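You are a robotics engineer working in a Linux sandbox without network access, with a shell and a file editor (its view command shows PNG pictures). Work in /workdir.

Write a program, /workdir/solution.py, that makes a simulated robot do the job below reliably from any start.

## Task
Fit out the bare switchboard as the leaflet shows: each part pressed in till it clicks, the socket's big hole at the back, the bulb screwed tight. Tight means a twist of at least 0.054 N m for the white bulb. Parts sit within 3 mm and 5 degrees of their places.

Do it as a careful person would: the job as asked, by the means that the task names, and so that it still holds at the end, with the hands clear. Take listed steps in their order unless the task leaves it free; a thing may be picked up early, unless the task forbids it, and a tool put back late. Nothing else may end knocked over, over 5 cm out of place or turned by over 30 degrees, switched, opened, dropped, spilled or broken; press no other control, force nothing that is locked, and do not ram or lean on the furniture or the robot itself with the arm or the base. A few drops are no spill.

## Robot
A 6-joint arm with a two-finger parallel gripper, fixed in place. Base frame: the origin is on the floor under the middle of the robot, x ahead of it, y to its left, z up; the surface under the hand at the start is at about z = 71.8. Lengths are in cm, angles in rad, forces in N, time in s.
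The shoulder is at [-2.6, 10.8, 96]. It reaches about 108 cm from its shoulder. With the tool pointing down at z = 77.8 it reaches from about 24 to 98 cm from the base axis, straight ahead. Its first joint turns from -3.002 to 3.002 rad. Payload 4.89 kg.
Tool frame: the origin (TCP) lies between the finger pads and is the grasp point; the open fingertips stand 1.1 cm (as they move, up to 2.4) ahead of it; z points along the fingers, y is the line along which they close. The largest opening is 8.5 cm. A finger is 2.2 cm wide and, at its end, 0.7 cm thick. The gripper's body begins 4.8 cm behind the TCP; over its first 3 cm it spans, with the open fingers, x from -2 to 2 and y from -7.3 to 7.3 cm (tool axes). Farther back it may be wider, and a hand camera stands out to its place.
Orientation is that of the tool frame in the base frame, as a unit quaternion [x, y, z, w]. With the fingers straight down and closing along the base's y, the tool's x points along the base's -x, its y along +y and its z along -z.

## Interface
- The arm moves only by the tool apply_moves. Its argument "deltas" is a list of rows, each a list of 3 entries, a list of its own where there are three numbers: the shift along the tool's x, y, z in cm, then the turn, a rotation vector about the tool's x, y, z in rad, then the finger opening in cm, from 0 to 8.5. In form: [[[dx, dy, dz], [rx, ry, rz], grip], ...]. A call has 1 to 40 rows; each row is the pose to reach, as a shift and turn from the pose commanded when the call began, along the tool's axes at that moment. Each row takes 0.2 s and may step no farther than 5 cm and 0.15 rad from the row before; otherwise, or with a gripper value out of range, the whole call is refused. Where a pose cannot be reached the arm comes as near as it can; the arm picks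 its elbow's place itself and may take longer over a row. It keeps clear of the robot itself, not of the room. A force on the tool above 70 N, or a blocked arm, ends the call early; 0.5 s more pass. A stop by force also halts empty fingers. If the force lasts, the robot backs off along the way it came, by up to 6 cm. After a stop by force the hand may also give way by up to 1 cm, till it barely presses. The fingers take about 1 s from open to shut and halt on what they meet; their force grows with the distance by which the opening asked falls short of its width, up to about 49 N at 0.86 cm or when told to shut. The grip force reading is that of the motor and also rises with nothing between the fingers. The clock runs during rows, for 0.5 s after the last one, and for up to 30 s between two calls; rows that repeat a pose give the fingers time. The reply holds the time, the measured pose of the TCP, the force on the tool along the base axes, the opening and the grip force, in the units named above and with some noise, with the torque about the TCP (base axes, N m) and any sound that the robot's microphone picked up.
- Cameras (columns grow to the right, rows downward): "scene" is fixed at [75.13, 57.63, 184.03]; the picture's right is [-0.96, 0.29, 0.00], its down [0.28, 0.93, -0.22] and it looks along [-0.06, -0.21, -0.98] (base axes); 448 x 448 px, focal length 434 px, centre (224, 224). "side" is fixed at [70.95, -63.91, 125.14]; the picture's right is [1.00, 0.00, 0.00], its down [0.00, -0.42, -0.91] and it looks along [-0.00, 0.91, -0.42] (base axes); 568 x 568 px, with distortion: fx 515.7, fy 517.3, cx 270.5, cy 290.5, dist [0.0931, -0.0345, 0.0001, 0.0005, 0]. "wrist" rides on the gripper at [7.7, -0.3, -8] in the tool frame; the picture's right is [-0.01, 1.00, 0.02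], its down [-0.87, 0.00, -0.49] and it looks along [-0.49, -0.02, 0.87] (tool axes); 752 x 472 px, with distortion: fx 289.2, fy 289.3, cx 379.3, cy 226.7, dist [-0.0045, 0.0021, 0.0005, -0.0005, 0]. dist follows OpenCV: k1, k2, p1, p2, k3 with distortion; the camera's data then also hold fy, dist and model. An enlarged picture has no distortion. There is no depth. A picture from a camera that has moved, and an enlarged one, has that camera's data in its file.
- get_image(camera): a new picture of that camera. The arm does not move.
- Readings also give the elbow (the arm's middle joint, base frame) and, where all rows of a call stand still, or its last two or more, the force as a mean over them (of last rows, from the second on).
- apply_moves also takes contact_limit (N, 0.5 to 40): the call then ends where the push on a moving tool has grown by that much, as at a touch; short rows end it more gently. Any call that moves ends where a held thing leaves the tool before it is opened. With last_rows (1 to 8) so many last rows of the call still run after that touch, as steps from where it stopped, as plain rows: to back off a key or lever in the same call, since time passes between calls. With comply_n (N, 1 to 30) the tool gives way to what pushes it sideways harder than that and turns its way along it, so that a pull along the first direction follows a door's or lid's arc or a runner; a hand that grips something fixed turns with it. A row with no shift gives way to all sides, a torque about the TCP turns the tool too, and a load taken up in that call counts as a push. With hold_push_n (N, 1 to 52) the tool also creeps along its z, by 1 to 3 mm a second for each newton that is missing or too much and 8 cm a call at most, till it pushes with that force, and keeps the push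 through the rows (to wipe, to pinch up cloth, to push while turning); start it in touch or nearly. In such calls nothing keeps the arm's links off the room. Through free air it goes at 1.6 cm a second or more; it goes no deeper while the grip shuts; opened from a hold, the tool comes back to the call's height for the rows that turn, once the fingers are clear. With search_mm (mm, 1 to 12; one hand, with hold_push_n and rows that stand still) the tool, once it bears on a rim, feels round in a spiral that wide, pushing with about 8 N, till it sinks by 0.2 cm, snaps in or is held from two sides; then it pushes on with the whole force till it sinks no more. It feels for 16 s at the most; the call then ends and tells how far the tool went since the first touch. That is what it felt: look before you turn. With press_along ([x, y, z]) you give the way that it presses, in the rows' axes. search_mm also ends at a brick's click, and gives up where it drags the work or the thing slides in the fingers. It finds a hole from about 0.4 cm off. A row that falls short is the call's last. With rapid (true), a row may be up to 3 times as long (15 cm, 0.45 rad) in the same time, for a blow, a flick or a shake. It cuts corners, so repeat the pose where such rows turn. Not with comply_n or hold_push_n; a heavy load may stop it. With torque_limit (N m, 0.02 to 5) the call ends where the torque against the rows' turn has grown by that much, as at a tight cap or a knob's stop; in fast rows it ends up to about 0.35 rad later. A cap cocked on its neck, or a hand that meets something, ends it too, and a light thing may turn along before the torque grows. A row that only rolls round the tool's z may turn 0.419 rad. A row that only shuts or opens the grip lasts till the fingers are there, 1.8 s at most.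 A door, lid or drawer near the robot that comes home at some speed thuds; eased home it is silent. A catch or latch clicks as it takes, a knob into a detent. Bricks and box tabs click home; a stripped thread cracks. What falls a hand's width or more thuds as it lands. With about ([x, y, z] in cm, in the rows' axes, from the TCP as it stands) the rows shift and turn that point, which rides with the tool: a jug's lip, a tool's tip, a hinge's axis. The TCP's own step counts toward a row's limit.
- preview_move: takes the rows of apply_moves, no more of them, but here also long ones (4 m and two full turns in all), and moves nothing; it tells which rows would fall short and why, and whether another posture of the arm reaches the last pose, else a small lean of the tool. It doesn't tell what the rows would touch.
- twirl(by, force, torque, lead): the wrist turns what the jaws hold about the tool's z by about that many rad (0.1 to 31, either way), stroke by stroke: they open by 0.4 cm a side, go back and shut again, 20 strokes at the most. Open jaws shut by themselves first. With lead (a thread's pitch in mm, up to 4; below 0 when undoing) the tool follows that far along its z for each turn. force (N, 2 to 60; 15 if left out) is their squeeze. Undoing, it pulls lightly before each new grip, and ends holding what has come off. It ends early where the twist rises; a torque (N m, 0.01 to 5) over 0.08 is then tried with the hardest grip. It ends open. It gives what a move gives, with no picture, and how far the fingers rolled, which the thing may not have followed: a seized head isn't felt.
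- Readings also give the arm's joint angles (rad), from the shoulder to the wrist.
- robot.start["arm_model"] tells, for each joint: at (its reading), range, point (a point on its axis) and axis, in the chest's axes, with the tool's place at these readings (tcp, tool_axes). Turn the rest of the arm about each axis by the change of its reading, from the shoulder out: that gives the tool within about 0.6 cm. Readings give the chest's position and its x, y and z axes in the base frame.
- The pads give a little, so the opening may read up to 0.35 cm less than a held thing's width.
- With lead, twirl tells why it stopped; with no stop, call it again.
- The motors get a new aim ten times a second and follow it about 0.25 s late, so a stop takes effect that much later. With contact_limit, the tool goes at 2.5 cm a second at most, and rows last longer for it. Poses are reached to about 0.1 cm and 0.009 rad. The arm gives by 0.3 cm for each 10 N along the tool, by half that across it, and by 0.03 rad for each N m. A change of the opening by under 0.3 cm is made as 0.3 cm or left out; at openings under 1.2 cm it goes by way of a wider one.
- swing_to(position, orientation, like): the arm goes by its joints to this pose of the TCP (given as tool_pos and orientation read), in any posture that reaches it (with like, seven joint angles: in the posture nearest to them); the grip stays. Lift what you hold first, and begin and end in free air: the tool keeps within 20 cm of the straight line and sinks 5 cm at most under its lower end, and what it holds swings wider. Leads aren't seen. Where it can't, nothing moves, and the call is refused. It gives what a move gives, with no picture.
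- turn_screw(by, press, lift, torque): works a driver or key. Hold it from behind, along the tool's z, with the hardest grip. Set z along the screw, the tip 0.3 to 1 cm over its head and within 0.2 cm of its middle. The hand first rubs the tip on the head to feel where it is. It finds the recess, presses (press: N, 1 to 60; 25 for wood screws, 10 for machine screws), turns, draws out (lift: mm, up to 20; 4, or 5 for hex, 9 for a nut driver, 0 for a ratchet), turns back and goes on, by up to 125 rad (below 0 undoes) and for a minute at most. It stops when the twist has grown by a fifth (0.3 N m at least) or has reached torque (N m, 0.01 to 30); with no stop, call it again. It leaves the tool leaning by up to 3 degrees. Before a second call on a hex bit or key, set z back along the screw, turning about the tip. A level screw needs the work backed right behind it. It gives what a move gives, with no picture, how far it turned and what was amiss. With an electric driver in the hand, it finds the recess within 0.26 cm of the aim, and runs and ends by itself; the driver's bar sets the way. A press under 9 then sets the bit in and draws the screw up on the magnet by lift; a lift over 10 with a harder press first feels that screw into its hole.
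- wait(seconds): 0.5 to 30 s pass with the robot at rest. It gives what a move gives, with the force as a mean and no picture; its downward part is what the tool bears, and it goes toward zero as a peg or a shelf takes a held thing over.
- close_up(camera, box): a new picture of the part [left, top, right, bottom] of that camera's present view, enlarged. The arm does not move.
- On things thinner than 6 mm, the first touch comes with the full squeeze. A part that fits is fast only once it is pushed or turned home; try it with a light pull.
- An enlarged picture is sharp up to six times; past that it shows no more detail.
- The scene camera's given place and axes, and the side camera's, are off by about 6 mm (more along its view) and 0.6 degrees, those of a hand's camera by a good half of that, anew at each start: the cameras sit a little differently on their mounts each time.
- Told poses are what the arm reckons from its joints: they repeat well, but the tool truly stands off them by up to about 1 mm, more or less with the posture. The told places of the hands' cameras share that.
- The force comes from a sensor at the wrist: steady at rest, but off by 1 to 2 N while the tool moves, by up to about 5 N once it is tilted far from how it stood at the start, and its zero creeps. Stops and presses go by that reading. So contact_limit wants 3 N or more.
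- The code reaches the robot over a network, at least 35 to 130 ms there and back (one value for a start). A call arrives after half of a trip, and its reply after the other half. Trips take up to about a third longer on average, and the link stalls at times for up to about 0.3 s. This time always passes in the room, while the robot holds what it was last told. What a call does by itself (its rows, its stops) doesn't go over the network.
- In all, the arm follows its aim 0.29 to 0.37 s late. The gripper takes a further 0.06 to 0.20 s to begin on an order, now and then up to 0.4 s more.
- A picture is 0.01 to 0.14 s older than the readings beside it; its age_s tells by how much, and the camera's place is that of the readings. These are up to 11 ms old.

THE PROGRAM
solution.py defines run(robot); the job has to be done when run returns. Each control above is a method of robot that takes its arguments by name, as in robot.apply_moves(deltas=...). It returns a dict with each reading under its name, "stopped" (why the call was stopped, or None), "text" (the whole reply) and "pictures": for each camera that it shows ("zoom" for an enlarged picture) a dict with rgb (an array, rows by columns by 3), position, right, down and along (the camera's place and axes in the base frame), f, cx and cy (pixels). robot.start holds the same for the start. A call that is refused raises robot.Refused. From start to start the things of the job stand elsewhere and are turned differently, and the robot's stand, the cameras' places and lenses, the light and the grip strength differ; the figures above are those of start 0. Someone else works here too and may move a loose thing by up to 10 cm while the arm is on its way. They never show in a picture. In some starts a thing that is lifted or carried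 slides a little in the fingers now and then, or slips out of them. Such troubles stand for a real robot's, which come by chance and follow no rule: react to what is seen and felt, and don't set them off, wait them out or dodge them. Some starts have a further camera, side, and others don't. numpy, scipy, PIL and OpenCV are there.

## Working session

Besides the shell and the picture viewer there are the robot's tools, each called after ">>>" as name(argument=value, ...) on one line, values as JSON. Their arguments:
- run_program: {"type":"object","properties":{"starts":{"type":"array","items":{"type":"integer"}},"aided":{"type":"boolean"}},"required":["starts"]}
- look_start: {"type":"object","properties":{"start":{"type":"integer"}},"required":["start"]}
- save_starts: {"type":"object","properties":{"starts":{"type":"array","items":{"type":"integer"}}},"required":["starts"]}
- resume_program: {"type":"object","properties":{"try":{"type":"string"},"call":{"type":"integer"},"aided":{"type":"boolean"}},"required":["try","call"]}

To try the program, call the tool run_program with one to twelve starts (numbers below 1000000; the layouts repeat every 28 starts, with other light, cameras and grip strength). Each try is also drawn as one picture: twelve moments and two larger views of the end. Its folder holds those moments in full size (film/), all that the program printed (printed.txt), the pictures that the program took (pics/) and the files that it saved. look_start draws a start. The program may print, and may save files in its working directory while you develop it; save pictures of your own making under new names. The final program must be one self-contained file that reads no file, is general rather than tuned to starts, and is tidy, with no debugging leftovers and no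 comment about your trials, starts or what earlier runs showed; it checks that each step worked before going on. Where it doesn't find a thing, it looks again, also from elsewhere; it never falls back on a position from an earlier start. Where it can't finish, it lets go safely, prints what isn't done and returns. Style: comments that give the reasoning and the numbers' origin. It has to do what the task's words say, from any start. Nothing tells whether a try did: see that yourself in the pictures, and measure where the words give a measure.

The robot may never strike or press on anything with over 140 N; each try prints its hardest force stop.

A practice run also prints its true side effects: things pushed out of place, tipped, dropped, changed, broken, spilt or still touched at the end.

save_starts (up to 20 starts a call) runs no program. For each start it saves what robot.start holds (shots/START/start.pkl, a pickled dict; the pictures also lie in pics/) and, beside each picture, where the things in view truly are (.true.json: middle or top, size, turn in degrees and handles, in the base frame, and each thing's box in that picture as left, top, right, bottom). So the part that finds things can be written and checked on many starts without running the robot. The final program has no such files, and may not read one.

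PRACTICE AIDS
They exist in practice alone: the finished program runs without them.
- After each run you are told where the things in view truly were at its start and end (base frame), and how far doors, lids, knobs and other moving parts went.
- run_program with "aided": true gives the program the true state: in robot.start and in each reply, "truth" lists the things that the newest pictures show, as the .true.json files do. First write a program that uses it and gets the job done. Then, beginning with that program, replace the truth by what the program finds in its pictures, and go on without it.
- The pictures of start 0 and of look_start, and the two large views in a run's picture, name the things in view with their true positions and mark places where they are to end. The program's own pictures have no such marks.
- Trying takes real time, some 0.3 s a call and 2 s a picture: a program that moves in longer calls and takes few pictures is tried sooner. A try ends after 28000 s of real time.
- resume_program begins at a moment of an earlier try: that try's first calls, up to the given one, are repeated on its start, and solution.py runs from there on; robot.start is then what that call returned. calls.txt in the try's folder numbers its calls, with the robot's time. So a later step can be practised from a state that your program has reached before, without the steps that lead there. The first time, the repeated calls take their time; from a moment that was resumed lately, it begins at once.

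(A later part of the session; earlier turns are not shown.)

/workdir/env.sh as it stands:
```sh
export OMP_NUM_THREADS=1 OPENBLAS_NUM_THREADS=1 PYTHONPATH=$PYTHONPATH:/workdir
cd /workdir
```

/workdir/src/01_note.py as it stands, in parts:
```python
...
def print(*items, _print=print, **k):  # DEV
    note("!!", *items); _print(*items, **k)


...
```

View /workdir/runs/030_start353/film.png

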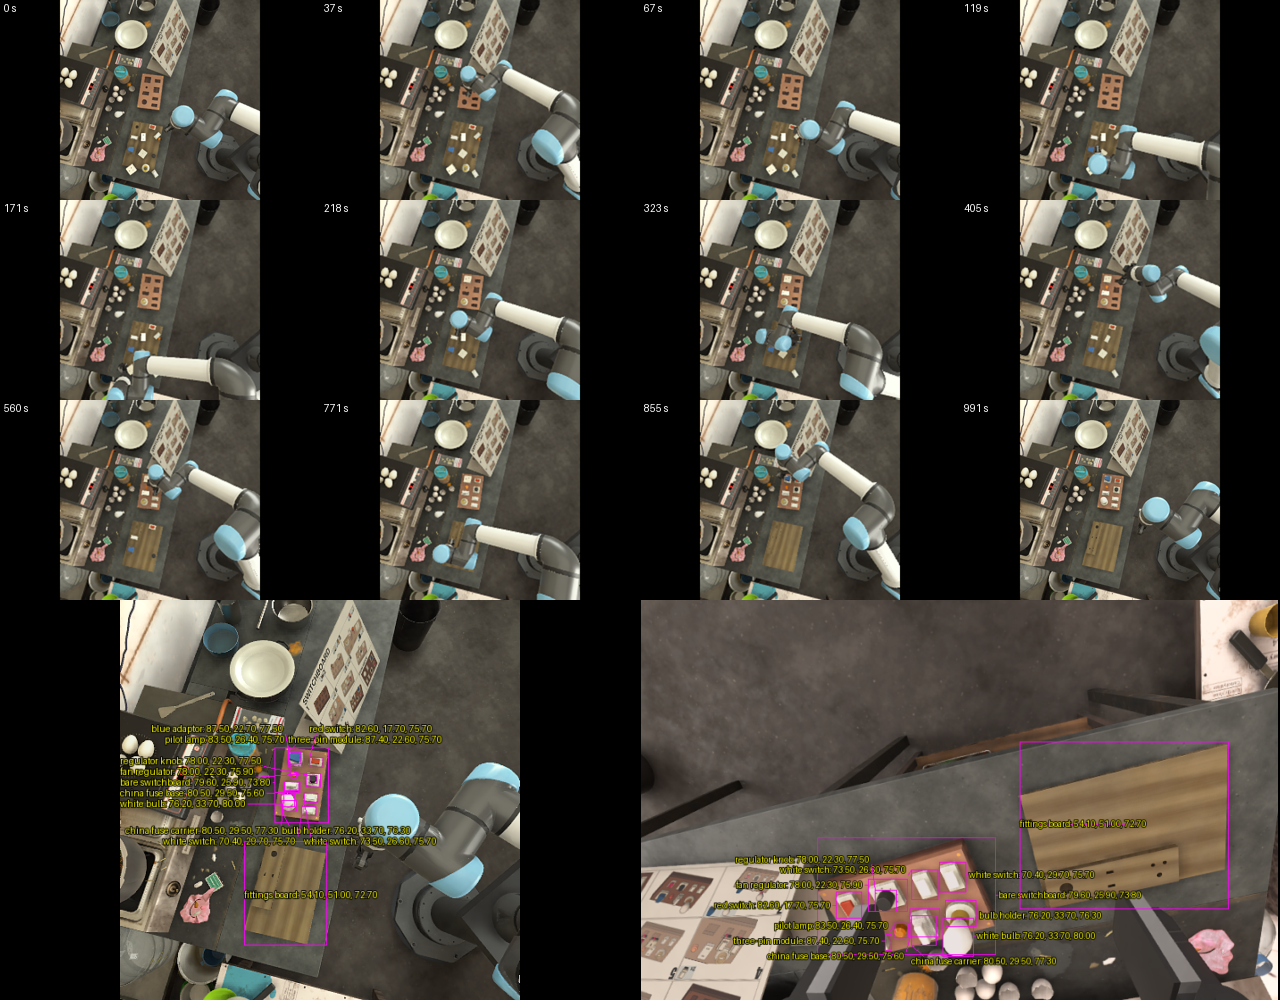

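>>> run_program(starts=[347,348,349,350,351,352,354,355,356,357,358,363])

```text
start 347: the program ran to its end; ended at 1007 s after 558 calls; force stops 0; side effects: none; picture: runs/031_start347/film.png
truly, at the start (base frame, cm): bare switchboard middle [77.8, 38.1, 73.6], turned -48.0 degrees; bulb holder middle [50.9, 72.0, 74.5], turned -158.0 degrees; three-pin module middle [55.6, 80.4, 73.7], turned -118.0 degrees; china fuse base middle [61.5, 52.2, 73.8], turned 123.0 degrees; pilot lamp middle [52.9, 53.6, 73.5], turned 126.0 degrees; white switch middle [44.0, 68.8, 73.9], turned 125.0 degrees; white switch middle [55.9, 47.2, 73.9], turned -16.0 degrees; fan regulator middle [51.3, 63.7, 74.1], turned -156.0 degrees; red switch middle [58.6, 57.8, 73.9], turned 144.0 degrees; china fuse carrier middle [59.2, 41.8, 72.9], turned -7.0 degrees; regulator knob middle [48.3, 56.9, 73.4], turned -177.0 degrees; blue adaptor middle [60.1, 68.4, 74.2], turned -61.0 degrees; white bulb middle [69.5, 68.3, 73.5], turned -95.0 degrees
truly, at the end (base frame, cm): bare switchboard middle [77.7, 38.0, 73.6], turned -49.0 degrees; bulb holder middle [74.7, 46.4, 76.2], turned 160.0 degrees; three-pin module middle [85.6, 34.0, 75.7], turned -48.0 degrees; china fuse base middle [78.9, 41.7, 75.5], turned 131.0 degrees; pilot lamp middle [81.8, 38.3, 75.7], turned 60.0 degrees; white switch middle [68.3, 42.7, 75.7], turned 131.0 degrees; white switch middle [71.4, 39.2, 75.7], turned -48.0 degrees; fan regulator middle [75.7, 34.3, 75.9], turned 131.0 degrees; red switch middle [80.2, 29.2, 75.7], turned 131.0 degrees; china fuse carrier middle [78.9, 41.7, 77.4], turned 132.0 degrees; regulator knob middle [75.7, 34.3, 77.5], turned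 179.0 degrees; blue adaptor middle [85.7, 34.1, 77.6], turned -48.0 degrees; white bulb middle [74.7, 46.4, 80.2], turned -171.0 degrees
truly, parts that move: matchbox tray slides from 0 (shut) to 37 (open) mm: 0 at the start, 0 to 0 on the way, 0 at the end
Each part has clicked in, and the bulb is tight.

start 348: the program ran to its end; ended at 1040 s after 574 calls; force stops 0; side effects: none; picture: runs/031_start348/film.png
truly, at the start (base frame, cm): bare switchboard middle [70.7, 48.4, 73.4], turned -36.0 degrees; bulb holder middle [45.0, 73.9, 74.3], turned -55.0 degrees; three-pin module middle [44.7, 90.5, 73.5], turned 4.0 degrees; china fuse base middle [55.4, 66.9, 73.5], turned 31.0 degrees; pilot lamp middle [53.3, 54.4, 72.5], turned -91.0 degrees; white switch middle [33.0, 74.3, 73.7], turned -107.0 degrees; white switch middle [50.2, 58.9, 73.7], turned 163.0 degrees; fan regulator middle [34.7, 82.2, 73.9], turned 88.0 degrees; red switch middle [48.5, 68.9, 73.7], turned 149.0 degrees; china fuse carrier middle [39.1, 71.7, 73.4], turned 37.0 degrees; regulator knob middle [43.7, 63.7, 73.2], turned -149.0 degrees; blue adaptor middle [47.7, 81.1, 74.0], turned -40.0 degrees; white bulb middle [59.1, 71.2, 75.8], turned 142.0 degrees
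truly, at the end (base frame, cm): bare switchboard middle [70.7, 48.4, 73.4], turned -36.0 degrees; bulb holder middle [66.0, 55.9, 76.0], turned -92.0 degrees; three-pin module middle [79.4, 46.2, 75.5], turned -36.0 degrees; china fuse base middle [71.1, 52.2, 75.3], turned -36.0 degrees; pilot lamp middle [74.7, 49.6, 75.4], turned 93.0 degrees; white switch middle [60.6, 50.9, 75.4], turned -36.0 degrees; white switch middle [64.4, 48.2, 75.4], turned 144.0 degrees; fan regulator middle [69.6, 44.3, 75.7], turned 144.0 degrees; red switch middle [75.2, 40.4, 75.4], turned 144.0 degrees; china fuse carrier middle [71.1, 52.2, 77.1], turned -36.0 degrees; regulator knob middle [69.6, 44.3, 77.3], turned -154.0 degrees; blue adaptor middle [79.4, 46.3, 77.4], turned -36.0 degrees; white bulb middle [66.0, 55.9, 80.0], turned -77.0 degrees
truly, parts that move: matchbox tray slides from 0 (shut) to 34 (open) mm: 0 at the start, 0 to 0 on the way, 0 at the end
Trying again: stopped on the way: stopped in row 6: the held thing left the tool; the commanded pose is now the measured one.
Looking for the socket.
Trying again: the pilot lamp is no longer where it was.
Each part has clicked in, and the bulb is tight.

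start 349: the program ran to its end; ended at 888 s after 527 calls; force stops 0; side effects: none; picture: runs/031_start349/film.png
truly, at the start (base frame, cm): bare switchboard middle [75.0, 41.3, 74.3], turned -141.0 degrees; bulb holder middle [50.8, 72.1, 75.2], turned -11.0 degrees; three-pin module middle [56.0, 80.7, 74.6], turned 120.0 degrees; china fuse base middle [57.0, 59.5, 74.4], turned 100.0 degrees; pilot lamp middle [44.7, 55.3, 73.7], turned -156.0 degrees; white switch middle [39.4, 67.5, 74.6], turned -164.0 degrees; white switch middle [56.5, 46.3, 74.6], turned -89.0 degrees; fan regulator middle [55.3, 65.5, 74.8], turned -179.0 degrees; red switch middle [60.3, 54.5, 74.6], turned 122.0 degrees; china fuse carrier middle [65.1, 63.6, 74.7], turned 124.0 degrees; regulator knob middle [44.3, 61.0, 74.0], turned -177.0 degrees; blue adaptor middle [60.4, 70.8, 74.9], turned -53.0 degrees; white bulb middle [69.6, 56.8, 76.9], turned 93.0 degrees
truly, at the end (base frame, cm): bare switchboard middle [74.4, 41.0, 74.3], turned -140.0 degrees; bulb holder middle [83.8, 44.0, 77.2], turned -70.0 degrees; three-pin module middle [69.6, 32.3, 76.6], turned -140.0 degrees; china fuse base middle [78.4, 39.6, 76.4], turned 40.0 degrees; pilot lamp middle [74.6, 36.4, 76.5], turned 121.0 degrees; white switch middle [76.0, 47.9, 76.5], turned 40.0 degrees; white switch middle [80.0, 51.2, 76.5], turned -140.0 degrees; fan regulator middle [70.4, 43.3, 76.8], turned -140.0 degrees; red switch middle [64.6, 38.5, 76.5], turned 40.0 degrees; china fuse carrier middle [78.4, 39.6, 78.4], turned -140.0 degrees; regulator knob middle [70.4, 43.3, 78.6], turned 178.0 degrees; blue adaptor middle [69.8, 32.2, 78.6], turned -141.0 degrees; white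 bulb middle [83.8, 44.0, 81.6], turned -32.0 degrees
truly, parts that move: matchbox tray slides from 0 (shut) to 37 (open) mm: 0 at the start, 0 to 0 on the way, 0 at the end; plus key slides from 0 (shut) to 2 (open) mm: -0 at the start, -0 to -0 on the way, -0 at the end; power key slides from 0 (shut) to 2 (open) mm: -0 at the start, -0 to -0 on the way, -0 at the end
Each part has clicked in, and the bulb is tight.

start 350: the program ran to its end; ended at 807 s after 485 calls; force stops 0; side effects: none; picture: runs/031_start350/film.png
truly, at the start (base frame, cm): bare switchboard middle [65.1, 46.6, 74.7], turned -39.0 degrees; bulb holder middle [29.6, 73.6, 75.5], turned 29.0 degrees; three-pin module middle [38.4, 83.6, 75.0], turned -175.0 degrees; china fuse base middle [41.8, 63.8, 74.8], turned 115.0 degrees; pilot lamp middle [36.6, 56.7, 74.5], turned -131.0 degrees; white switch middle [22.5, 66.3, 74.5], turned -52.0 degrees; white switch middle [43.0, 47.6, 74.6], turned 119.0 degrees; fan regulator middle [28.4, 79.4, 74.8], turned -48.0 degrees; red switch middle [44.3, 58.8, 74.9], turned 91.0 degrees; china fuse carrier middle [48.2, 69.7, 75.1], turned 137.0 degrees; regulator knob middle [33.3, 63.5, 74.4], turned -24.0 degrees; blue adaptor middle [36.2, 73.3, 75.3], turned 20.0 degrees; white bulb middle [53.6, 64.5, 77.1], turned -23.0 degrees; fittings board middle [40.5, 67.3, 73.5], turned -43.0 degrees
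truly, at the end (base frame, cm): bare switchboard middle [65.1, 46.6, 74.7], turned -39.0 degrees; bulb holder middle [60.6, 54.6, 77.3], turned -33.0 degrees; three-pin module middle [73.8, 44.0, 76.8], turned -39.0 degrees; china fuse base middle [65.6, 50.5, 76.6], turned 141.0 degrees; pilot lamp middle [69.2, 47.6, 76.7], turned -167.0 degrees; white switch middle [54.8, 49.8, 76.7], turned -39.0 degrees; white switch middle [58.5, 46.8, 76.7], turned 141.0 degrees; fan regulator middle [63.7, 42.6, 76.9], turned -129.0 degrees; red switch middle [69.2, 38.2, 76.7], turned 141.0 degrees; china fuse carrier middle [65.6, 50.5, 78.5], turned 141.0 degrees; regulator knob middle [63.7, 42.6, 78.6], turned -48.0 degrees; blue adaptor middle [73.9, 44.1, 78.7], turned -39.0 degrees; white bulb middle [60.6, 54.6, 81.4], turned 177.0 degrees; fittings board middle [40.5, 67.3, 73.5], turned -43.0 degrees
truly, parts that move: matchbox tray slides from 0 (shut) to 37 (open) mm: 0 at the start, 0 to 0 on the way, 0 at the end; minus key slides from 0 (shut) to 2 (open) mm: -0 at the start, -0 to -0 on the way, -0 at the end
Each part has clicked in, and the bulb is tight.

start 351: the program ran to its end; ended at 1071 s after 653 calls; force stops 1, the hardest at 87 N; side effects: none; picture: runs/031_start351/film.png
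truly, at the start (base frame, cm): bare switchboard middle [79.0, 43.3, 73.8], turned -35.0 degrees; bulb holder middle [53.9, 78.3, 74.6], turned -161.0 degrees; three-pin module middle [56.2, 66.4, 74.1], turned -43.0 degrees; china fuse base middle [61.4, 62.7, 73.9], turned -15.0 degrees; pilot lamp middle [53.7, 51.8, 72.9], turned -47.0 degrees; white switch middle [45.4, 64.3, 74.0], turned 83.0 degrees; white switch middle [58.8, 47.3, 73.3], turned -28.0 degrees; fan regulator middle [41.9, 73.0, 73.5], turned -125.0 degrees; red switch middle [68.3, 58.5, 74.0], turned 160.0 degrees; china fuse carrier middle [66.6, 68.2, 74.2], turned 141.0 degrees; regulator knob middle [49.6, 68.8, 73.6], turned 15.0 degrees; blue adaptor middle [60.9, 73.1, 74.4], turned -36.0 degrees; white bulb middle [72.0, 63.8, 76.0], turned -175.0 degrees
truly, at the end (base frame, cm): bare switchboard middle [78.9, 43.2, 73.8], turned -35.0 degrees; bulb holder middle [74.2, 50.4, 76.3], turned -152.0 degrees; three-pin module middle [87.2, 41.2, 75.8], turned -36.0 degrees; china fuse base middle [79.2, 46.9, 75.6], turned -35.0 degrees; pilot lamp middle [82.7, 44.4, 75.7], turned 5.0 degrees; white switch middle [69.1, 45.5, 75.7], turned 145.0 degrees; white switch middle [72.8, 43.0, 75.7], turned -35.0 degrees; fan regulator middle [77.9, 39.4, 75.9], turned -35.0 degrees; red switch middle [83.2, 35.6, 75.7], turned 145.0 degrees; china fuse carrier middle [79.2, 46.9, 77.4], turned 145.0 degrees; regulator knob middle [77.9, 39.4, 77.5], turned 10.0 degrees; blue adaptor middle [87.2, 41.3, 77.5], turned -36.0 degrees; white bulb middle [74.2, 50.4, 80.1], turned -83.0 degrees
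truly, parts that move: matchbox tray slides from 0 (shut) to 34 (open) mm: 0 at the start, 0 to 0 on the way, 0 at the end
Trying again: the socket is no longer where it was.
Looking for the socket.
Trying again: the adaptor is not home yet.
Trying again: the adaptor is not home yet.
Each part has clicked in, and the bulb is tight.

start 352: the program ran to its end; ended at 932 s after 578 calls; force stops 1, the hardest at 70 N; side effects: none; picture: runs/031_start352/film.png
truly, at the start (base frame, cm): bare switchboard middle [77.6, 44.5, 73.5], turned -35.0 degrees; bulb holder middle [42.4, 68.6, 74.3], turned 132.0 degrees; three-pin module middle [43.8, 50.4, 73.6], turned 143.0 degrees; china fuse base middle [42.9, 76.6, 73.2], turned 4.0 degrees; pilot lamp middle [66.4, 62.5, 72.7], turned -30.0 degrees; white switch middle [33.7, 62.3, 73.8], turned 140.0 degrees; white switch middle [50.9, 50.6, 73.8], turned 4.0 degrees; fan regulator middle [47.2, 62.7, 74.0], turned -90.0 degrees; red switch middle [56.6, 50.2, 73.8], turned -69.0 degrees; china fuse carrier middle [57.3, 61.9, 73.9], turned 135.0 degrees; regulator knob middle [52.4, 57.7, 73.3], turned -123.0 degrees; blue adaptor middle [56.3, 71.3, 73.4], turned -131.0 degrees; white bulb middle [62.2, 57.0, 75.8], turned -161.0 degrees
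truly, at the end (base frame, cm): bare switchboard middle [77.5, 44.4, 73.5], turned -35.0 degrees; bulb holder middle [72.8, 51.5, 76.0], turned 77.0 degrees; three-pin module middle [85.7, 42.5, 75.5], turned -35.0 degrees; china fuse base middle [77.8, 48.1, 75.3], turned -35.0 degrees; pilot lamp middle [81.3, 45.6, 75.4], turned -68.0 degrees; white switch middle [71.4, 44.1, 75.5], turned 145.0 degrees; white switch middle [67.8, 46.7, 75.5], turned -35.0 degrees; fan regulator middle [76.5, 40.6, 75.7], turned -125.0 degrees; red switch middle [81.8, 36.9, 75.5], turned -35.0 degrees; china fuse carrier middle [77.8, 48.1, 77.1], turned -35.0 degrees; regulator knob middle [76.5, 40.6, 77.2], turned -142.0 degrees; blue adaptor middle [85.8, 42.6, 77.3], turned -35.0 degrees; white bulb middle [72.8, 51.5, 79.8], turned -47.0 degrees; fittings board middle [50.1, 60.0, 72.5], turned -45.0 degrees
truly, parts that move: matchbox tray slides from 0 (shut) to 38 (open) mm: 0 at the start, 0 to 0 on the way, 0 at the end; minus key slides from 0 (shut) to 2 (open) mm: -0 at the start, -0 to -0 on the way, -0 at the end
Each part has clicked in, and the bulb is tight.

start 354: the program ran to its end; ended at 977 s after 552 calls; force stops 0; side effects: none; picture: runs/031_start354/film.png
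truly, at the start (base frame, cm): bare switchboard middle [84.2, 32.8, 73.1], turned -60.0 degrees; bulb holder middle [60.0, 59.0, 74.0], turned -47.0 degrees; three-pin module middle [61.6, 71.9, 73.4], turned 157.0 degrees; china fuse base middle [67.5, 44.6, 73.2], turned 27.0 degrees; pilot lamp middle [52.5, 46.9, 72.4], turned -138.0 degrees; white switch middle [48.2, 64.6, 73.4], turned 144.0 degrees; white switch middle [63.5, 40.3, 73.4], turned 114.0 degrees; fan regulator middle [55.0, 64.8, 73.6], turned 118.0 degrees; red switch middle [63.0, 54.1, 73.4], turned 141.0 degrees; china fuse carrier middle [46.5, 60.6, 73.1], turned 48.0 degrees; regulator knob middle [50.2, 54.9, 72.9], turned -82.0 degrees; blue adaptor middle [55.8, 52.5, 73.7], turned 89.0 degrees; white bulb middle [73.4, 50.9, 75.6], turned -1.0 degrees; fittings board middle [60.7, 56.0, 72.0], turned -53.0 degrees
truly, at the end (base frame, cm): bare switchboard middle [84.2, 32.8, 73.1], turned -60.0 degrees; bulb holder middle [82.8, 42.0, 75.8], turned -123.0 degrees; three-pin module middle [91.6, 27.2, 75.3], turned -59.0 degrees; china fuse base middle [86.2, 36.4, 75.0], turned -60.0 degrees; pilot lamp middle [88.5, 32.3, 75.2], turned -55.0 degrees; white switch middle [75.6, 39.5, 75.2], turned 120.0 degrees; white switch middle [78.0, 35.3, 75.2], turned 120.0 degrees; fan regulator middle [81.5, 29.5, 75.4], turned 31.0 degrees; red switch middle [85.1, 23.3, 75.2], turned 120.0 degrees; china fuse carrier middle [86.2, 36.4, 77.0], turned -59.0 degrees; regulator knob middle [81.5, 29.5, 77.1], turned -82.0 degrees; blue adaptor middle [91.7, 27.3, 77.2], turned -59.0 degrees; white bulb middle [82.8, 42.0, 80.0], turned 33.0 degrees
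truly, parts that move: matchbox tray slides from 0 (shut) to 37 (open) mm: 0 at the start, 0 to 0 on the way, 0 at the end; plus key slides from 0 (shut) to 2 (open) mm: -0 at the start, -0 to -0 on the way, -0 at the end
Each part has clicked in, and the bulb is tight.

start 355: the program ran to its end; ended at 863 s after 493 calls; force stops 0; side effects: none; picture: runs/031_start355/film.png
truly, at the start (base frame, cm): bare switchboard middle [63.7, 45.3, 73.4], turned -34.0 degrees; bulb holder middle [38.4, 70.8, 74.3], turned -79.0 degrees; three-pin module middle [36.1, 88.9, 73.4], turned -177.0 degrees; china fuse base middle [45.0, 65.2, 73.5], turned 160.0 degrees; pilot lamp middle [32.9, 65.7, 73.2], turned 34.0 degrees; white switch middle [25.6, 68.8, 73.7], turned -107.0 degrees; white switch middle [46.4, 54.5, 73.7], turned -55.0 degrees; fan regulator middle [29.2, 75.3, 73.9], turned -28.0 degrees; red switch middle [50.7, 60.9, 73.7], turned -110.0 degrees; china fuse carrier middle [48.1, 71.8, 73.8], turned 141.0 degrees; regulator knob middle [33.7, 61.9, 73.1], turned -129.0 degrees; blue adaptor middle [44.2, 82.7, 73.2], turned -60.0 degrees; white bulb middle [54.1, 67.0, 75.8], turned -91.0 degrees
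truly, at the end (base frame, cm): bare switchboard middle [63.7, 45.3, 73.4], turned -34.0 degrees; bulb holder middle [58.5, 53.1, 76.1], turned -97.0 degrees; three-pin module middle [72.9, 43.4, 75.5], turned -34.0 degrees; china fuse base middle [64.0, 49.4, 75.3], turned 146.0 degrees; pilot lamp middle [67.9, 46.7, 75.5], turned 96.0 degrees; white switch middle [53.0, 47.7, 75.5], turned -34.0 degrees; white switch middle [57.1, 44.9, 75.5], turned -34.0 degrees; fan regulator middle [62.7, 41.1, 75.7], turned -124.0 degrees; red switch middle [68.6, 37.1, 75.5], turned 146.0 degrees; china fuse carrier middle [64.0, 49.4, 77.3], turned 146.0 degrees; regulator knob middle [62.7, 41.1, 77.4], turned -163.0 degrees; blue adaptor middle [72.9, 43.5, 77.5], turned -34.0 degrees; white bulb middle [58.5, 53.1, 80.3], turned 49.0 degrees
truly, parts that move: matchbox tray slides from 0 (shut) to 38 (open) mm: 0 at the start, 0 to 0 on the way, 0 at the end; black gas knob turns from 0 (shut) to 160 (open) degrees: 0 at the start, 0 to 0 on the way, 0 at the end
Each part has clicked in, and the bulb is tight.

start 356: the program ran to its end; ended at 1068 s after 597 calls; force stops 0; side effects: none; picture: runs/031_start356/film.png
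truly, at the start (base frame, cm): bare switchboard middle [76.8, 50.5, 73.3], turned -45.0 degrees; bulb holder middle [49.2, 73.2, 74.1], turned -152.0 degrees; three-pin module middle [52.5, 87.0, 72.8], turned -158.0 degrees; china fuse base middle [60.3, 62.1, 73.4], turned 121.0 degrees; pilot lamp middle [33.9, 75.6, 72.4], turned -76.0 degrees; white switch middle [38.9, 68.5, 73.5], turned 77.0 degrees; white switch middle [56.9, 53.6, 73.5], turned 168.0 degrees; fan regulator middle [40.4, 82.2, 73.0], turned 41.0 degrees; red switch middle [50.7, 65.7, 73.5], turned 142.0 degrees; china fuse carrier middle [59.6, 71.0, 73.7], turned 138.0 degrees; regulator knob middle [40.7, 64.4, 72.8], turned -141.0 degrees; blue adaptor middle [54.1, 76.2, 73.9], turned -42.0 degrees; white bulb middle [66.6, 71.0, 73.7], turned 85.0 degrees
truly, at the end (base frame, cm): bare switchboard middle [75.8, 49.6, 73.3], turned -45.0 degrees; bulb holder middle [72.3, 57.6, 75.8], turned 165.0 degrees; three-pin module middle [83.7, 46.3, 75.3], turned -44.0 degrees; china fuse base middle [76.7, 53.3, 75.1], turned 135.0 degrees; pilot lamp middle [79.8, 50.2, 75.2], turned -174.0 degrees; white switch middle [66.4, 53.6, 75.2], turned 135.0 degrees; white switch middle [69.6, 50.4, 75.2], turned 135.0 degrees; fan regulator middle [74.1, 46.0, 75.4], turned 136.0 degrees; red switch middle [78.8, 41.3, 75.2], turned 135.0 degrees; china fuse carrier middle [76.7, 53.3, 76.9], turned 136.0 degrees; regulator knob middle [74.1, 46.0, 77.0], turned -108.0 degrees; blue adaptor middle [83.8, 46.4, 77.1], turned -44.0 degrees; white bulb middle [72.3, 57.6, 79.7], turned 112.0 degrees
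truly, parts that move: matchbox tray slides from 0 (shut) to 36 (open) mm: 0 at the start, 0 to 0 on the way, 0 at the end
Trying again: the regulator has slipped out of the fingers.
Looking for the regulator.
Trying again: the bulb has slipped out of the fingers.
Looking for the bulb.
Each part has clicked in, and the bulb is tight.

start 357: the program ran to its end; ended at 822 s after 474 calls; force stops 0; side effects: none; picture: runs/031_start357/film.png
truly, at the start (base frame, cm): bare switchboard middle [89.9, 35.4, 73.8], turned -54.0 degrees; bulb holder middle [63.5, 62.8, 74.7], turned 103.0 degrees; three-pin module middle [55.5, 56.0, 74.1], turned -68.0 degrees; china fuse base middle [65.2, 54.7, 73.9], turned -157.0 degrees; pilot lamp middle [58.3, 50.6, 74.0], turned 83.0 degrees; white switch middle [52.0, 65.2, 74.0], turned -109.0 degrees; white switch middle [67.2, 44.7, 74.0], turned 63.0 degrees; fan regulator middle [64.2, 74.5, 74.3], turned -109.0 degrees; red switch middle [72.0, 51.9, 74.0], turned -14.0 degrees; china fuse carrier middle [73.3, 60.8, 74.2], turned 127.0 degrees; regulator knob middle [48.3, 62.1, 73.5], turned -21.0 degrees; blue adaptor middle [56.1, 71.5, 74.4], turned -158.0 degrees; white bulb middle [78.2, 54.5, 76.3], turned -140.0 degrees
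truly, at the end (base frame, cm): bare switchboard middle [89.5, 35.7, 73.8], turned -52.0 degrees; bulb holder middle [86.9, 45.1, 76.6], turned 47.0 degrees; three-pin module middle [97.9, 30.7, 76.0], turned -53.0 degrees; china fuse base middle [91.1, 39.6, 75.8], turned 128.0 degrees; pilot lamp middle [94.1, 35.7, 76.0], turned 75.0 degrees; white switch middle [79.6, 41.5, 76.0], turned -53.0 degrees; white switch middle [82.7, 37.5, 76.0], turned 128.0 degrees; fan regulator middle [87.1, 31.8, 76.2], turned -143.0 degrees; red switch middle [91.7, 25.9, 76.0], turned -52.0 degrees; china fuse carrier middle [91.1, 39.6, 77.8], turned 127.0 degrees; regulator knob middle [87.1, 31.8, 78.0], turned -89.0 degrees; blue adaptor middle [98.0, 30.8, 78.1], turned -53.0 degrees; white bulb middle [86.9, 45.1, 81.0], turned 8.0 degrees
truly, parts that move: matchbox tray slides from 0 (shut) to 34 (open) mm: 0 at the start, 0 to 0 on the way, 0 at the end
Each part has clicked in, and the bulb is tight.

start 358: the program ran to its end; ended at 841 s after 493 calls; force stops 0; side effects: none; picture: runs/031_start358/film.png
truly, at the start (base frame, cm): bare switchboard middle [79.1, 40.6, 73.1], turned -42.0 degrees; bulb holder middle [52.6, 70.3, 73.9], turned 51.0 degrees; three-pin module middle [54.4, 85.0, 72.6], turned 74.0 degrees; china fuse base middle [63.4, 59.9, 73.2], turned 29.0 degrees; pilot lamp middle [65.7, 53.6, 72.1], turned -121.0 degrees; white switch middle [41.4, 67.0, 73.3], turned 42.0 degrees; white switch middle [58.7, 56.3, 73.3], turned -134.0 degrees; fan regulator middle [46.4, 71.1, 73.5], turned 87.0 degrees; red switch middle [57.6, 63.8, 73.3], turned 102.0 degrees; china fuse carrier middle [62.4, 70.6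, 73.4], turned 144.0 degrees; regulator knob middle [45.2, 61.9, 72.8], turned 79.0 degrees; blue adaptor middle [56.1, 75.3, 73.6], turned -40.0 degrees; white bulb middle [68.3, 66.3, 75.4], turned 38.0 degrees
truly, at the end (base frame, cm): bare switchboard middle [79.1, 40.6, 73.1], turned -42.0 degrees; bulb holder middle [75.2, 48.6, 75.6], turned 24.0 degrees; three-pin module middle [87.4, 37.5, 75.1], turned -42.0 degrees; china fuse base middle [79.9, 44.4, 75.0], turned -42.0 degrees; pilot lamp middle [83.2, 41.4, 75.1], turned 99.0 degrees; white switch middle [72.7, 41.1, 75.1], turned -42.0 degrees; white switch middle [69.3, 44.3, 75.1], turned -42.0 degrees; fan regulator middle [77.5, 36.8, 75.3], turned 138.0 degrees; red switch middle [82.6, 32.2, 75.1], turned -42.0 degrees; china fuse carrier middle [79.8, 44.4, 76.9], turned 138.0 degrees; regulator knob middle [77.5, 36.8, 76.9], turned 6.0 degrees; blue adaptor middle [87.5, 37.6, 77.0], turned -42.0 degrees; white bulb middle [75.2, 48.6, 79.6], turned 153.0 degrees
truly, parts that move: matchbox tray slides from 0 (shut) to 35 (open) mm: 0 at the start, 0 to 0 on the way, 0 at the end
Each part has clicked in, and the bulb is tight.

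start 363: the program ran to its end; ended at 815 s after 466 calls; force stops 1, the hardest at 70 N; side effects: none; picture: runs/031_start363/film.png
truly, at the start (base frame, cm): bare switchboard middle [69.0, 33.4, 74.7], turned -34.0 degrees; bulb holder middle [41.1, 72.8, 75.6], turned 75.0 degrees; three-pin module middle [44.7, 66.0, 75.0], turned -102.0 degrees; china fuse base middle [53.6, 49.9, 74.8], turned 63.0 degrees; pilot lamp middle [37.2, 63.0, 74.6], turned 150.0 degrees; white switch middle [34.2, 70.5, 75.0], turned 55.0 degrees; white switch middle [45.8, 46.9, 75.0], turned 76.0 degrees; fan regulator middle [48.0, 77.0, 75.2], turned 72.0 degrees; red switch middle [43.2, 57.5, 75.0], turned 157.0 degrees; china fuse carrier middle [54.6, 62.1, 75.1], turned 118.0 degrees; regulator knob middle [29.0, 67.3, 73.7], turned 42.0 degrees; blue adaptor middle [51.0, 69.3, 75.3], turned -62.0 degrees; white bulb middle [63.3, 59.9, 75.0], turned 83.0 degrees; fittings board middle [46.6, 62.4, 73.6], turned -62.0 degrees
truly, at the end (base frame, cm): bare switchboard middle [69.0, 33.4, 74.7], turned -34.0 degrees; bulb holder middle [63.8, 41.0, 77.4], turned 42.0 degrees; three-pin module middle [78.0, 31.5, 76.8], turned -34.0 degrees; china fuse base middle [69.2, 37.4, 76.6], turned 146.0 degrees; pilot lamp middle [73.0, 34.8, 76.8], turned -96.0 degrees; white switch middle [58.4, 35.7, 76.8], turned -34.0 degrees; white switch middle [62.4, 33.0, 76.8], turned 146.0 degrees; fan regulator middle [68.0, 29.3, 77.0], turned 146.0 degrees; red switch middle [73.8, 25.3, 76.8], turned 146.0 degrees; china fuse carrier middle [69.2, 37.4, 78.5], turned 146.0 degrees; regulator knob middle [68.0, 29.3, 78.7], turned 36.0 degrees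; blue adaptor middle [78.0, 31.6, 78.8], turned -34.0 degrees; white bulb middle [63.8, 41.0, 81.5], turned 142.0 degrees; fittings board middle [46.6, 62.4, 73.6], turned -62.0 degrees
truly, parts that move: matchbox tray slides from 0 (shut) to 35 (open) mm: 0 at the start, 0 to 0 on the way, 0 at the end
Each part has clicked in, and the bulb is tight.
```

```bash
cd /workdir && . ./env.sh && python3 audit.py 031 | cut -c1-200; ./lg 031_start351 "== adaptor" 62 150
```

```text
031_start347 snaps 111111111110 F 32 search 000100000000 off [0.02 0.03 0.12] minsc 0.74 twirl ['7.96T', '0.0T'] [] cpu 104.98
031_start348 snaps 111111111110 F 45 search 001101000000 off [0.02 0.1  0.13] minsc 0.75 twirl ['10.0?', '0.66T', '0.02T'] [] cpu 155.36
031_start349 snaps 111111111110 F 36 search 010000000000 off [0.05 0.04 0.18] minsc 0.72 twirl ['8.15T', '0.02T'] [] cpu 125.91
031_start350 snaps 111111111110 F 32 search 000000000000 off [0.03 0.05 0.14] minsc 0.79 twirl ['7.98T', '0.02T'] [] cpu 80.43
031_start351 snaps 111111111110 F 40 search 001100000000 off [0.03 0.02 0.1 ] minsc 0.65 twirl ['10.0?', '0.49T', '0.02T'] [] cpu 100.75
031_start352 snaps 111111111110 F 32 search 001000000000 off [0.02 0.04 0.11] minsc 0.79 twirl ['9.25T', '0.02T'] [] cpu 85.05
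031_start354 snaps 111111111110 F 32 search 000000000000 off [0.04 0.07 0.18] minsc 0.75 twirl ['10.0?', '1.08T', '0.02T'] [] cpu 126.72
031_start355 snaps 111111111110 F 28 search 000000000000 off [0.01 0.06 0.15] minsc 0.77 twirl ['10.0?', '0.65T', '0.0T'] [] cpu 105.62
031_start356 snaps 111111111110 F 40 search 000000000010 off [0.02 0.06 0.14] minsc 0.73 twirl ['10.0?', '0.51T', '0.02T'] [] cpu 127.11
031_start357 snaps 111111111110 F 36 search 010000000000 off [0.03 0.04 0.08] minsc 0.78 twirl ['9.2T', '0.0T'] [] cpu 66.24
031_start358 snaps 111111111110 F 36 search 000100000000 off [0.04 0.04 0.18] minsc 0.61 twirl ['10.0?', '0.31T', '0.02T'] [] cpu 78.68
031_start363 snaps 111111111210 F 52 search 000100000000 off [0.04 0.08 0.21] minsc 0.77 twirl ['10.0?', '1.08T', '0.02T'] ['386:pop'] cpu 86.42
446 == adaptor 693.7 83.28
450 seen [(adaptor, 0.97, 0)] 8
450 plan True 0.36 [0. 0.] 3.4 4.6
452 last look 0.95 [-0.04 0.03 -0. ]
455 grip 3.4 3.37 16.8 [-0.12 0.16 0.46]
456 weight -1.13
458 held 0.82 0.82 [-0.01 -0.02 0. ] [-0. 0. -0.]
461 held 0.81 0.81 [-0.01 -0.01 0. ] [-0. 0. -0.]
462 board 0.93 [-0. 0.03 0.01]
465 touch 1.11 [-0.02 -0.01] 0.03
466 light push 1.06
467 firmer push 0.96
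468 push 20 0.54 [-4.91 -2.09 17.56] None
469 push 28 0.52 [-4.74 -3.08 25.09] None
470 push 32 0.45 [-6.27 -3.87 30.33] None
471 push 36 0.43 [-3.89 -2.79 34.89] None
472 push 40 0.42 [-3.35 -0.26 39.03] None
473 push 45 0.39 [-3.69 -2.14 43.43] None
474 push 52 0.21 [-1.62 -0.77 49.19] None
482 last look 0.91 [-0.01 -0.02 0. ]
485 grip 3.4 3.37 16.7 [ 0.05 -0.45 0.59]
487 push 20 0.23 [-4.24 -2.26 17.44] None
488 push 28 0.19 [-4.42 -1.69 25.75] None
489 push 32 0.19 [-1.53 0.2 30.73] None
490 push 36 0.19 [-2.04 0.15 34.85] None
491 push 40 0.18 [-2.04 -1.85 39.05] None
492 push 45 0.17 [-4.32 -0.78 43.87] None
493 push 52 -0.07 [-3.45 -1.91 48.37] None
502 board 0.86 [-0.05 -0.04 0. ]
502 last look 0.88 [ 0.06 -0.07 0.31]
505 push 20 0.58 [-3.25 -1.01 17.1 ] None
506 push 28 0.56 [-3.9 -1.01 26.88] None
507 push 32 0.56 [-2.87 -0.19 31.43] None
508 push 36 0.55 [-0.66 -0.67 34.73] None
509 push 40 0.54 [-1.41 -1.11 39.36] None
510 push 45 0.53 [-3.32 0.2 44.19] None
511 push 52 0.45 [-4.74 -0.54 50.37] None
515 pressed 0.0 0.0
522 board 0.78 [-0. 0.01 -0.02]
522 seated 0.9 [-0.09 -0.1 0.41] [ 0. -0. -0.01]
522 !! Trying again: the adaptor is not home yet.
526 board 0.85 [ 0. -0.02 -0.03]
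530 seen [(adaptor, 0.91, 4)] 10
532 last look 0.9 [-0.15 -0.03 -0. ]
535 grip 3.4 3.4 17.6 [-0.43 0.4 0.78]
537 push 20 0.4 [-5.02 -1.54 17.9 ] None
538 push 28 0.39 [-5.73 -1.06 26.96] None
539 push 32 0.38 [-5.57 -2.73 31.3 ] None
540 push 36 0.37 [-4.09 -1.65 35.42] None
541 push 40 0.37 [-2.68 -0.57 39.43] None
542 push 45 0.31 [-3.93 -1.26 43.77] None
543 push 52 -0.05 [-1.31 0.09 48.1 ] None
552 board 0.86 [-0.02 0. -0.02]
552 last look 0.94 [ 0.09 -0. 0.3 ]
555 push 20 0.6 [-2.89 -1.07 15.44] None
556 push 28 0.59 [-5. -1.69 27.16] None
557 push 32 0.59 [-3.54 -0.57 30.78] None
558 push 36 0.58 [-2.39 0.37 34.8 ] None
559 push 40 0.57 [-3.24 0.18 39.43] None
560 push 45 0.56 [-4.24 -0.16 44.18] None
561 push 52 0.55 [-2.66 0.04 50.93] None
565 pressed 0.0 0.0
572 board 0.78 [-0.01 -0.01 -0.03]
```

```bash
cd /workdir && . ./env.sh && ./lg 031_start351 "^572  *seated" 34 150; echo; ./lg 031_start363 "== knob" 40 150; echo; python3 - <<'E'
import glob,collections,re
D=collections.defaultdict(list)
for f in sorted(glob.glob('runs/0[23]*/log.txt')):
    name=None; L=open(f).read().splitlines(); seq=[]
    for i,l in enumerate(L):
        w=l.split()
        if len(w)>1 and w[1]=='==': name=' '.join(w[2:-2]); seq=[]
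        if len(w)>2 and w[1]=='push':
            seq.append(int(w[2]))
            if 'snap' in L[i-1] and L[i-1].split()[0]==w[0]:
                D[name].append(max(seq))
                if max(seq)>=45: print(f.split('/')[1],name,seq,re.sub(' +',' ',l)[:50])
for k,v in D.items(): print(k,sorted(collections.Counter(v).items()))
E
```

```text
572 seated 0.89 [-0.07 -0.12 0.48] [ 0. -0. -0.01]
572 !! Trying again: the adaptor is not home yet.
576 board 0.85 [-0.04 -0.01 -0.02]
580 seen [(adaptor, 0.9, 5)] 10
582 last look 0.91 [-0.11 -0.04 -0. ]
585 grip 3.4 3.4 16.6 [-0.11 -0.46 0.56]
587 push 20 0.49 [-4.39 -2.04 17.88] None
588 push 28 0.48 [-4.46 -1.24 26.99] None
589 push 32 0.46 [-5.35 -1.63 31.04] None
590 push 36 0.45 [-2.66 -2. 35.36] None
591 push 40 0.44 [-1.36 -1.05 38.97] None
592 push 45 0.36 [-3.04 -1.82 44.23] None
593 push 52 0.04 [-0.92 -0.68 48.33] None
602 board 0.88 [-0.03 -0.02 0.01]
602 last look 0.81 [ 0.1 -0.01 0.18]
605 push 20 0.52 [-1.95 1.91 17.65] None
606 push 28 0.47 [-3.33 0.82 27.11] None
607 push 32 0.37 [-2.58 0.12 31.17] None
608 push 36 0.36 [-2.18 0.22 36.24] None
609 stop: stopped in row 5: the force on the tool passed its limit at 87 N (the readings are from after the stop); the c
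609 heard: snap 943.9
609 push 40 0.04 [-3.14 0.21 40.23] stopped in row 5: the force on the tool passed its limit at 87 N (the readings are from after the stop)
610 pressed 0.0 0.0
617 board 0.8 [ 0.02 0. -0.01]
617 seated 0.94 [0.01 0.01 0. ] [ 0. -0. -0.]
617 == bulb 953.5 97.87
621 seen [(bulb, 0.97, 0)] 10
621 plan True 1.1 [6. 6.] 4.15 5.35
623 last look 0.85 [-0. -0.04 0. ]
626 grip 4.15 4.03 21.0 [ 0.39 -0.42 0.74]
627 weight -1.03
629 held 0.92 0.92 [ 0.01 -0.02 0. ] [-0. -0. 0.]
631 held 0.9 0.9 [ 0. -0.01 0. ] [-0. 0. 0.]
632 board 0.87 [-0. -0.01 0.01]
635 touch 0.41 [ 0.02 -0.02] 5.99

361 == knob 584.0 77.14
365 seen [(knob, 0.95, 0)] 7
365 plan True 0.13 [0. 0.] 2.8 4.0
367 last look 0.93 [0.01 0. 0. ]
370 grip 2.8 2.69 16.3 [0.57 0.01 0.28]
371 weight -0.59
373 held 0.99 0.99 [-0.01 0.01 -0.01] [-0. 0. -0.]
376 held 0.99 0.99 [-0. 0. -0.] [-0. 0. -0.]
377 board 0.82 [ 0.06 -0. 0.05]
380 touch 0.15 [0.03 0.02] 0.0
381 push 20 0.12 [-5.15 -1.77 18.25] None
382 push 28 0.11 [-4.29 -0.29 26.46] None
383 push 32 0.1 [-5.47 -0.57 31.19] None
384 push 36 -0.03 [-3.87 -1.5 34.8 ] None
385 heard: snap 623.6
385 push 40 -0.19 [-1.92 -1.56 37.83] None
386 heard: pop 624.9
388 heard: snap 628.1
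394 board 0.9 [-0.03 0. 0.05]
394 seated 0.95 [-0.04 0. 0.04] [ 0. 0. -0.]
394 == adaptor 634.0 79.37
398 seen [(adaptor, 0.94, 0)] 7
398 plan True 0.2 [0. 0.] 3.66 4.86
400 last look 0.93 [-0.02 -0.02 -0. ]
403 grip 3.66 3.65 16.4 [-0.61 -1.11 0.71]
404 weight -0.94
406 held 0.88 0.88 [-0.01 0.01 -0. ] [ 0. -0. -0.]
409 held 0.88 0.88 [-0.01 0. 0. ] [ 0. 0. -0.]
410 board 0.94 [-0.01 0.05 0.03]
413 touch 1.06 [-0.02 0.05] 0.02
414 push 20 0.52 [-4.39 -2.17 14.15] None
415 push 28 0.4 [-5.23 -3.17 25.43] None
416 push 32 0.31 [-6.25 -2.89 30.44] None
417 push 36 0.3 [-3.53 -1.28 35.13] None
418 push 40 0.3 [-4.57 -1.5 39.49] None
419 push 45 0.28 [-2.46 0.38 43.65] None
420 heard: snap 676.2
420 push 52 -0.24 [-2.98 0.13 47.11] None
429 board 0.85 [-0.06 -0.03 0.08]
429 seated 0.92 [-0.02 -0.08 0.19] [ 0. 0. -0.]
429 == bulb 688.7 83.42

022_start151 adaptor [20, 30, 40, 52, 20, 30, 40] 501 push 40 0.02 [-2.77 0.28 34.88] stopped in row
022_start152 adaptor [20, 30, 40, 52, 20, 30, 40] 514 push 40 -0.03 [-4.13 -0.12 35.97] None
022_start174 adaptor [20, 30, 40, 52, 20, 30, 40] 592 push 40 -0.01 [-2.94 0.71 35.42] None
023_start251 adaptor [20, 30, 40, 52, 20, 30, 40] 460 push 40 0.01 [-3.37 0.87 35.2 ] None
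024_start240 adaptor [20, 28, 32, 36, 40, 45, 52, 20, 28, 20, 28, 32] 516 push 32 0.0 [ 0.58 0.61 28.52] None
024_start251 adaptor [20, 28, 32, 36, 40, 45, 52, 20, 28, 32, 36] 479 push 36 -0.34 [-1.61 1.16 32.4 ] None
024_start255 adaptor [20, 28, 32, 36, 40, 45, 52, 20, 28, 32, 36, 40, 45, 52, 20, 28] 506 push 28 0.03 [-0.9 -0.87 24.09] stopped in row
024_start258 adaptor [20, 28, 32, 36, 40, 45, 52, 20, 28, 32, 36, 40, 45, 52, 20, 28, 32] 548 push 32 -0.01 [ 0.17 1.53 27.73] None
024_start260 adaptor [20, 28, 32, 36, 40, 45, 52, 20, 28, 32, 36, 40, 45, 20, 28, 32] 557 push 32 0.03 [-2.29 -0.35 30.6 ] stopped in ro
025_start269 adaptor [20, 28, 32, 36, 40, 45, 52, 20, 28, 32, 36] 506 push 36 -0.4 [-3.13 -1.51 33.16] None
025_start280 adaptor [20, 28, 32, 36, 40, 45, 52, 20, 20, 28, 32, 36] 487 push 36 -0.01 [-0.85 -0.86 33.74] None
025_start297 adaptor [20, 28, 32, 36, 40, 45, 52, 20, 28, 32] 511 push 32 0.02 [-1.91 -0.18 28.28] None
025_start304 adaptor [20, 28, 32, 36, 40, 45, 52, 20, 28, 32, 36] 481 push 36 -0.29 [-1.1 0.42 31.7 ] None
028_start301 adaptor [20, 28, 32, 36, 40, 45, 52, 20, 28, 32, 36, 40, 45, 52, 20, 28, 32] 496 push 32 0.01 [-0.71 3.73 28.72] None
028_start304 adaptor [20, 28, 32, 36, 40, 45, 52, 20, 28, 32, 36] 482 push 36 -0.25 [-0.66 0.13 31.05] None
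028_start323 adaptor [20, 28, 32, 36, 40, 45, 52, 20, 28, 32, 36, 40, 45, 52, 20, 28, 32, 36, 40, 45] 504 push 45 -0.02 [-0.53 1.25 43.2 ] None
028_start328 adaptor [20, 28, 32, 36, 40, 45] 507 push 45 -0.06 [-1.84 0.2 39.97] None
030_start336 adaptor [20, 28, 32, 36, 40, 45, 52, 20, 28, 32] 524 push 32 0.05 [-4.11 -1.73 29.34] None
030_start337 knob [20, 28, 32, 36, 40, 45, 52, 20, 28, 32, 36] 433 push 36 -0.02 [-3.46 -0.67 35.71] None
030_start337 adaptor [20, 28, 32, 36, 40, 45, 52, 20, 28, 32, 36] 484 push 36 -0.39 [-1.94 0. 31.32] None
030_start341 knob [20, 28, 32, 36, 40, 45, 52, 20, 28, 32, 36] 396 push 36 -0.01 [-3.27 -0.71 34.81] None
030_start342 adaptor [20, 28, 32, 36, 40, 45, 52] 480 push 52 -0.12 [-1.25 -0.79 49.46] None
030_start344 adaptor [20, 28, 32, 36, 40, 45, 52, 20, 28, 32, 36, 40, 45, 52, 20, 28, 32, 36] 525 push 36 -0.04 [-1.26 1.47 32. ] None
030_start353 adaptor [20, 28, 32, 36, 40, 45, 52, 20, 28, 20, 28, 32] 509 push 32 0.01 [-1.47 -1.83 28.43] None
031_start347 adaptor [20, 28, 32, 36, 40, 45, 52, 20, 28, 32, 36, 40, 20] 513 push 20 0.02 [-1.29 -0.12 16.74] None
031_start348 adaptor [20, 28, 32, 36, 40, 45] 528 push 45 -0.06 [-1.82 0.19 40.73] None
031_start351 adaptor [20, 28, 32, 36, 40, 45, 52, 20, 28, 32, 36, 40, 45, 52, 20, 28, 32, 36, 40, 45, 52, 20, 28, 32, 36, 40, 45, 52, 20, 28, 32, 36, 40, 45, 52, 20, 28, 32, 36, 40, 45, 52, 20, 28, 32, 36, 40] 609 push 40 0.04 [-3.14 0.21 40.23] stopped in row
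031_start352 adaptor [20, 28, 32, 36, 40, 45, 52, 20, 28, 32, 36, 40, 45, 52, 20, 28, 32] 533 push 32 0.0 [-2.59 1.38 29.66] None
031_start363 adaptor [20, 28, 32, 36, 40, 45, 52] 420 push 52 -0.24 [-2.98 0.13 47.11] None
bulb holder [(20, 11), (28, 37), (30, 18), (32, 13), (36, 2), (40, 3)]
socket [(20, 11), (28, 35), (30, 13), (32, 15), (36, 4), (40, 6)]
fuse base [(20, 80), (28, 3)]
white switch [(20, 68), (28, 48), (30, 16), (32, 14), (36, 11), (40, 7)]
regulator [(20, 18), (28, 29), (30, 17), (32, 15), (40, 3)]
red switch [(20, 22), (28, 22), (30, 14), (32, 10), (36, 7), (40, 7)]
fuse carrier [(20, 81), (28, 2)]
knob [(20, 10), (28, 19), (30, 12), (32, 10), (36, 13), (40, 15), (52, 2)]
adaptor [(28, 17), (30, 6), (32, 8), (36, 5), (40, 16), (45, 2), (52, 25)]
pilot lamp [(20, 50), (28, 21), (30, 7)]
```

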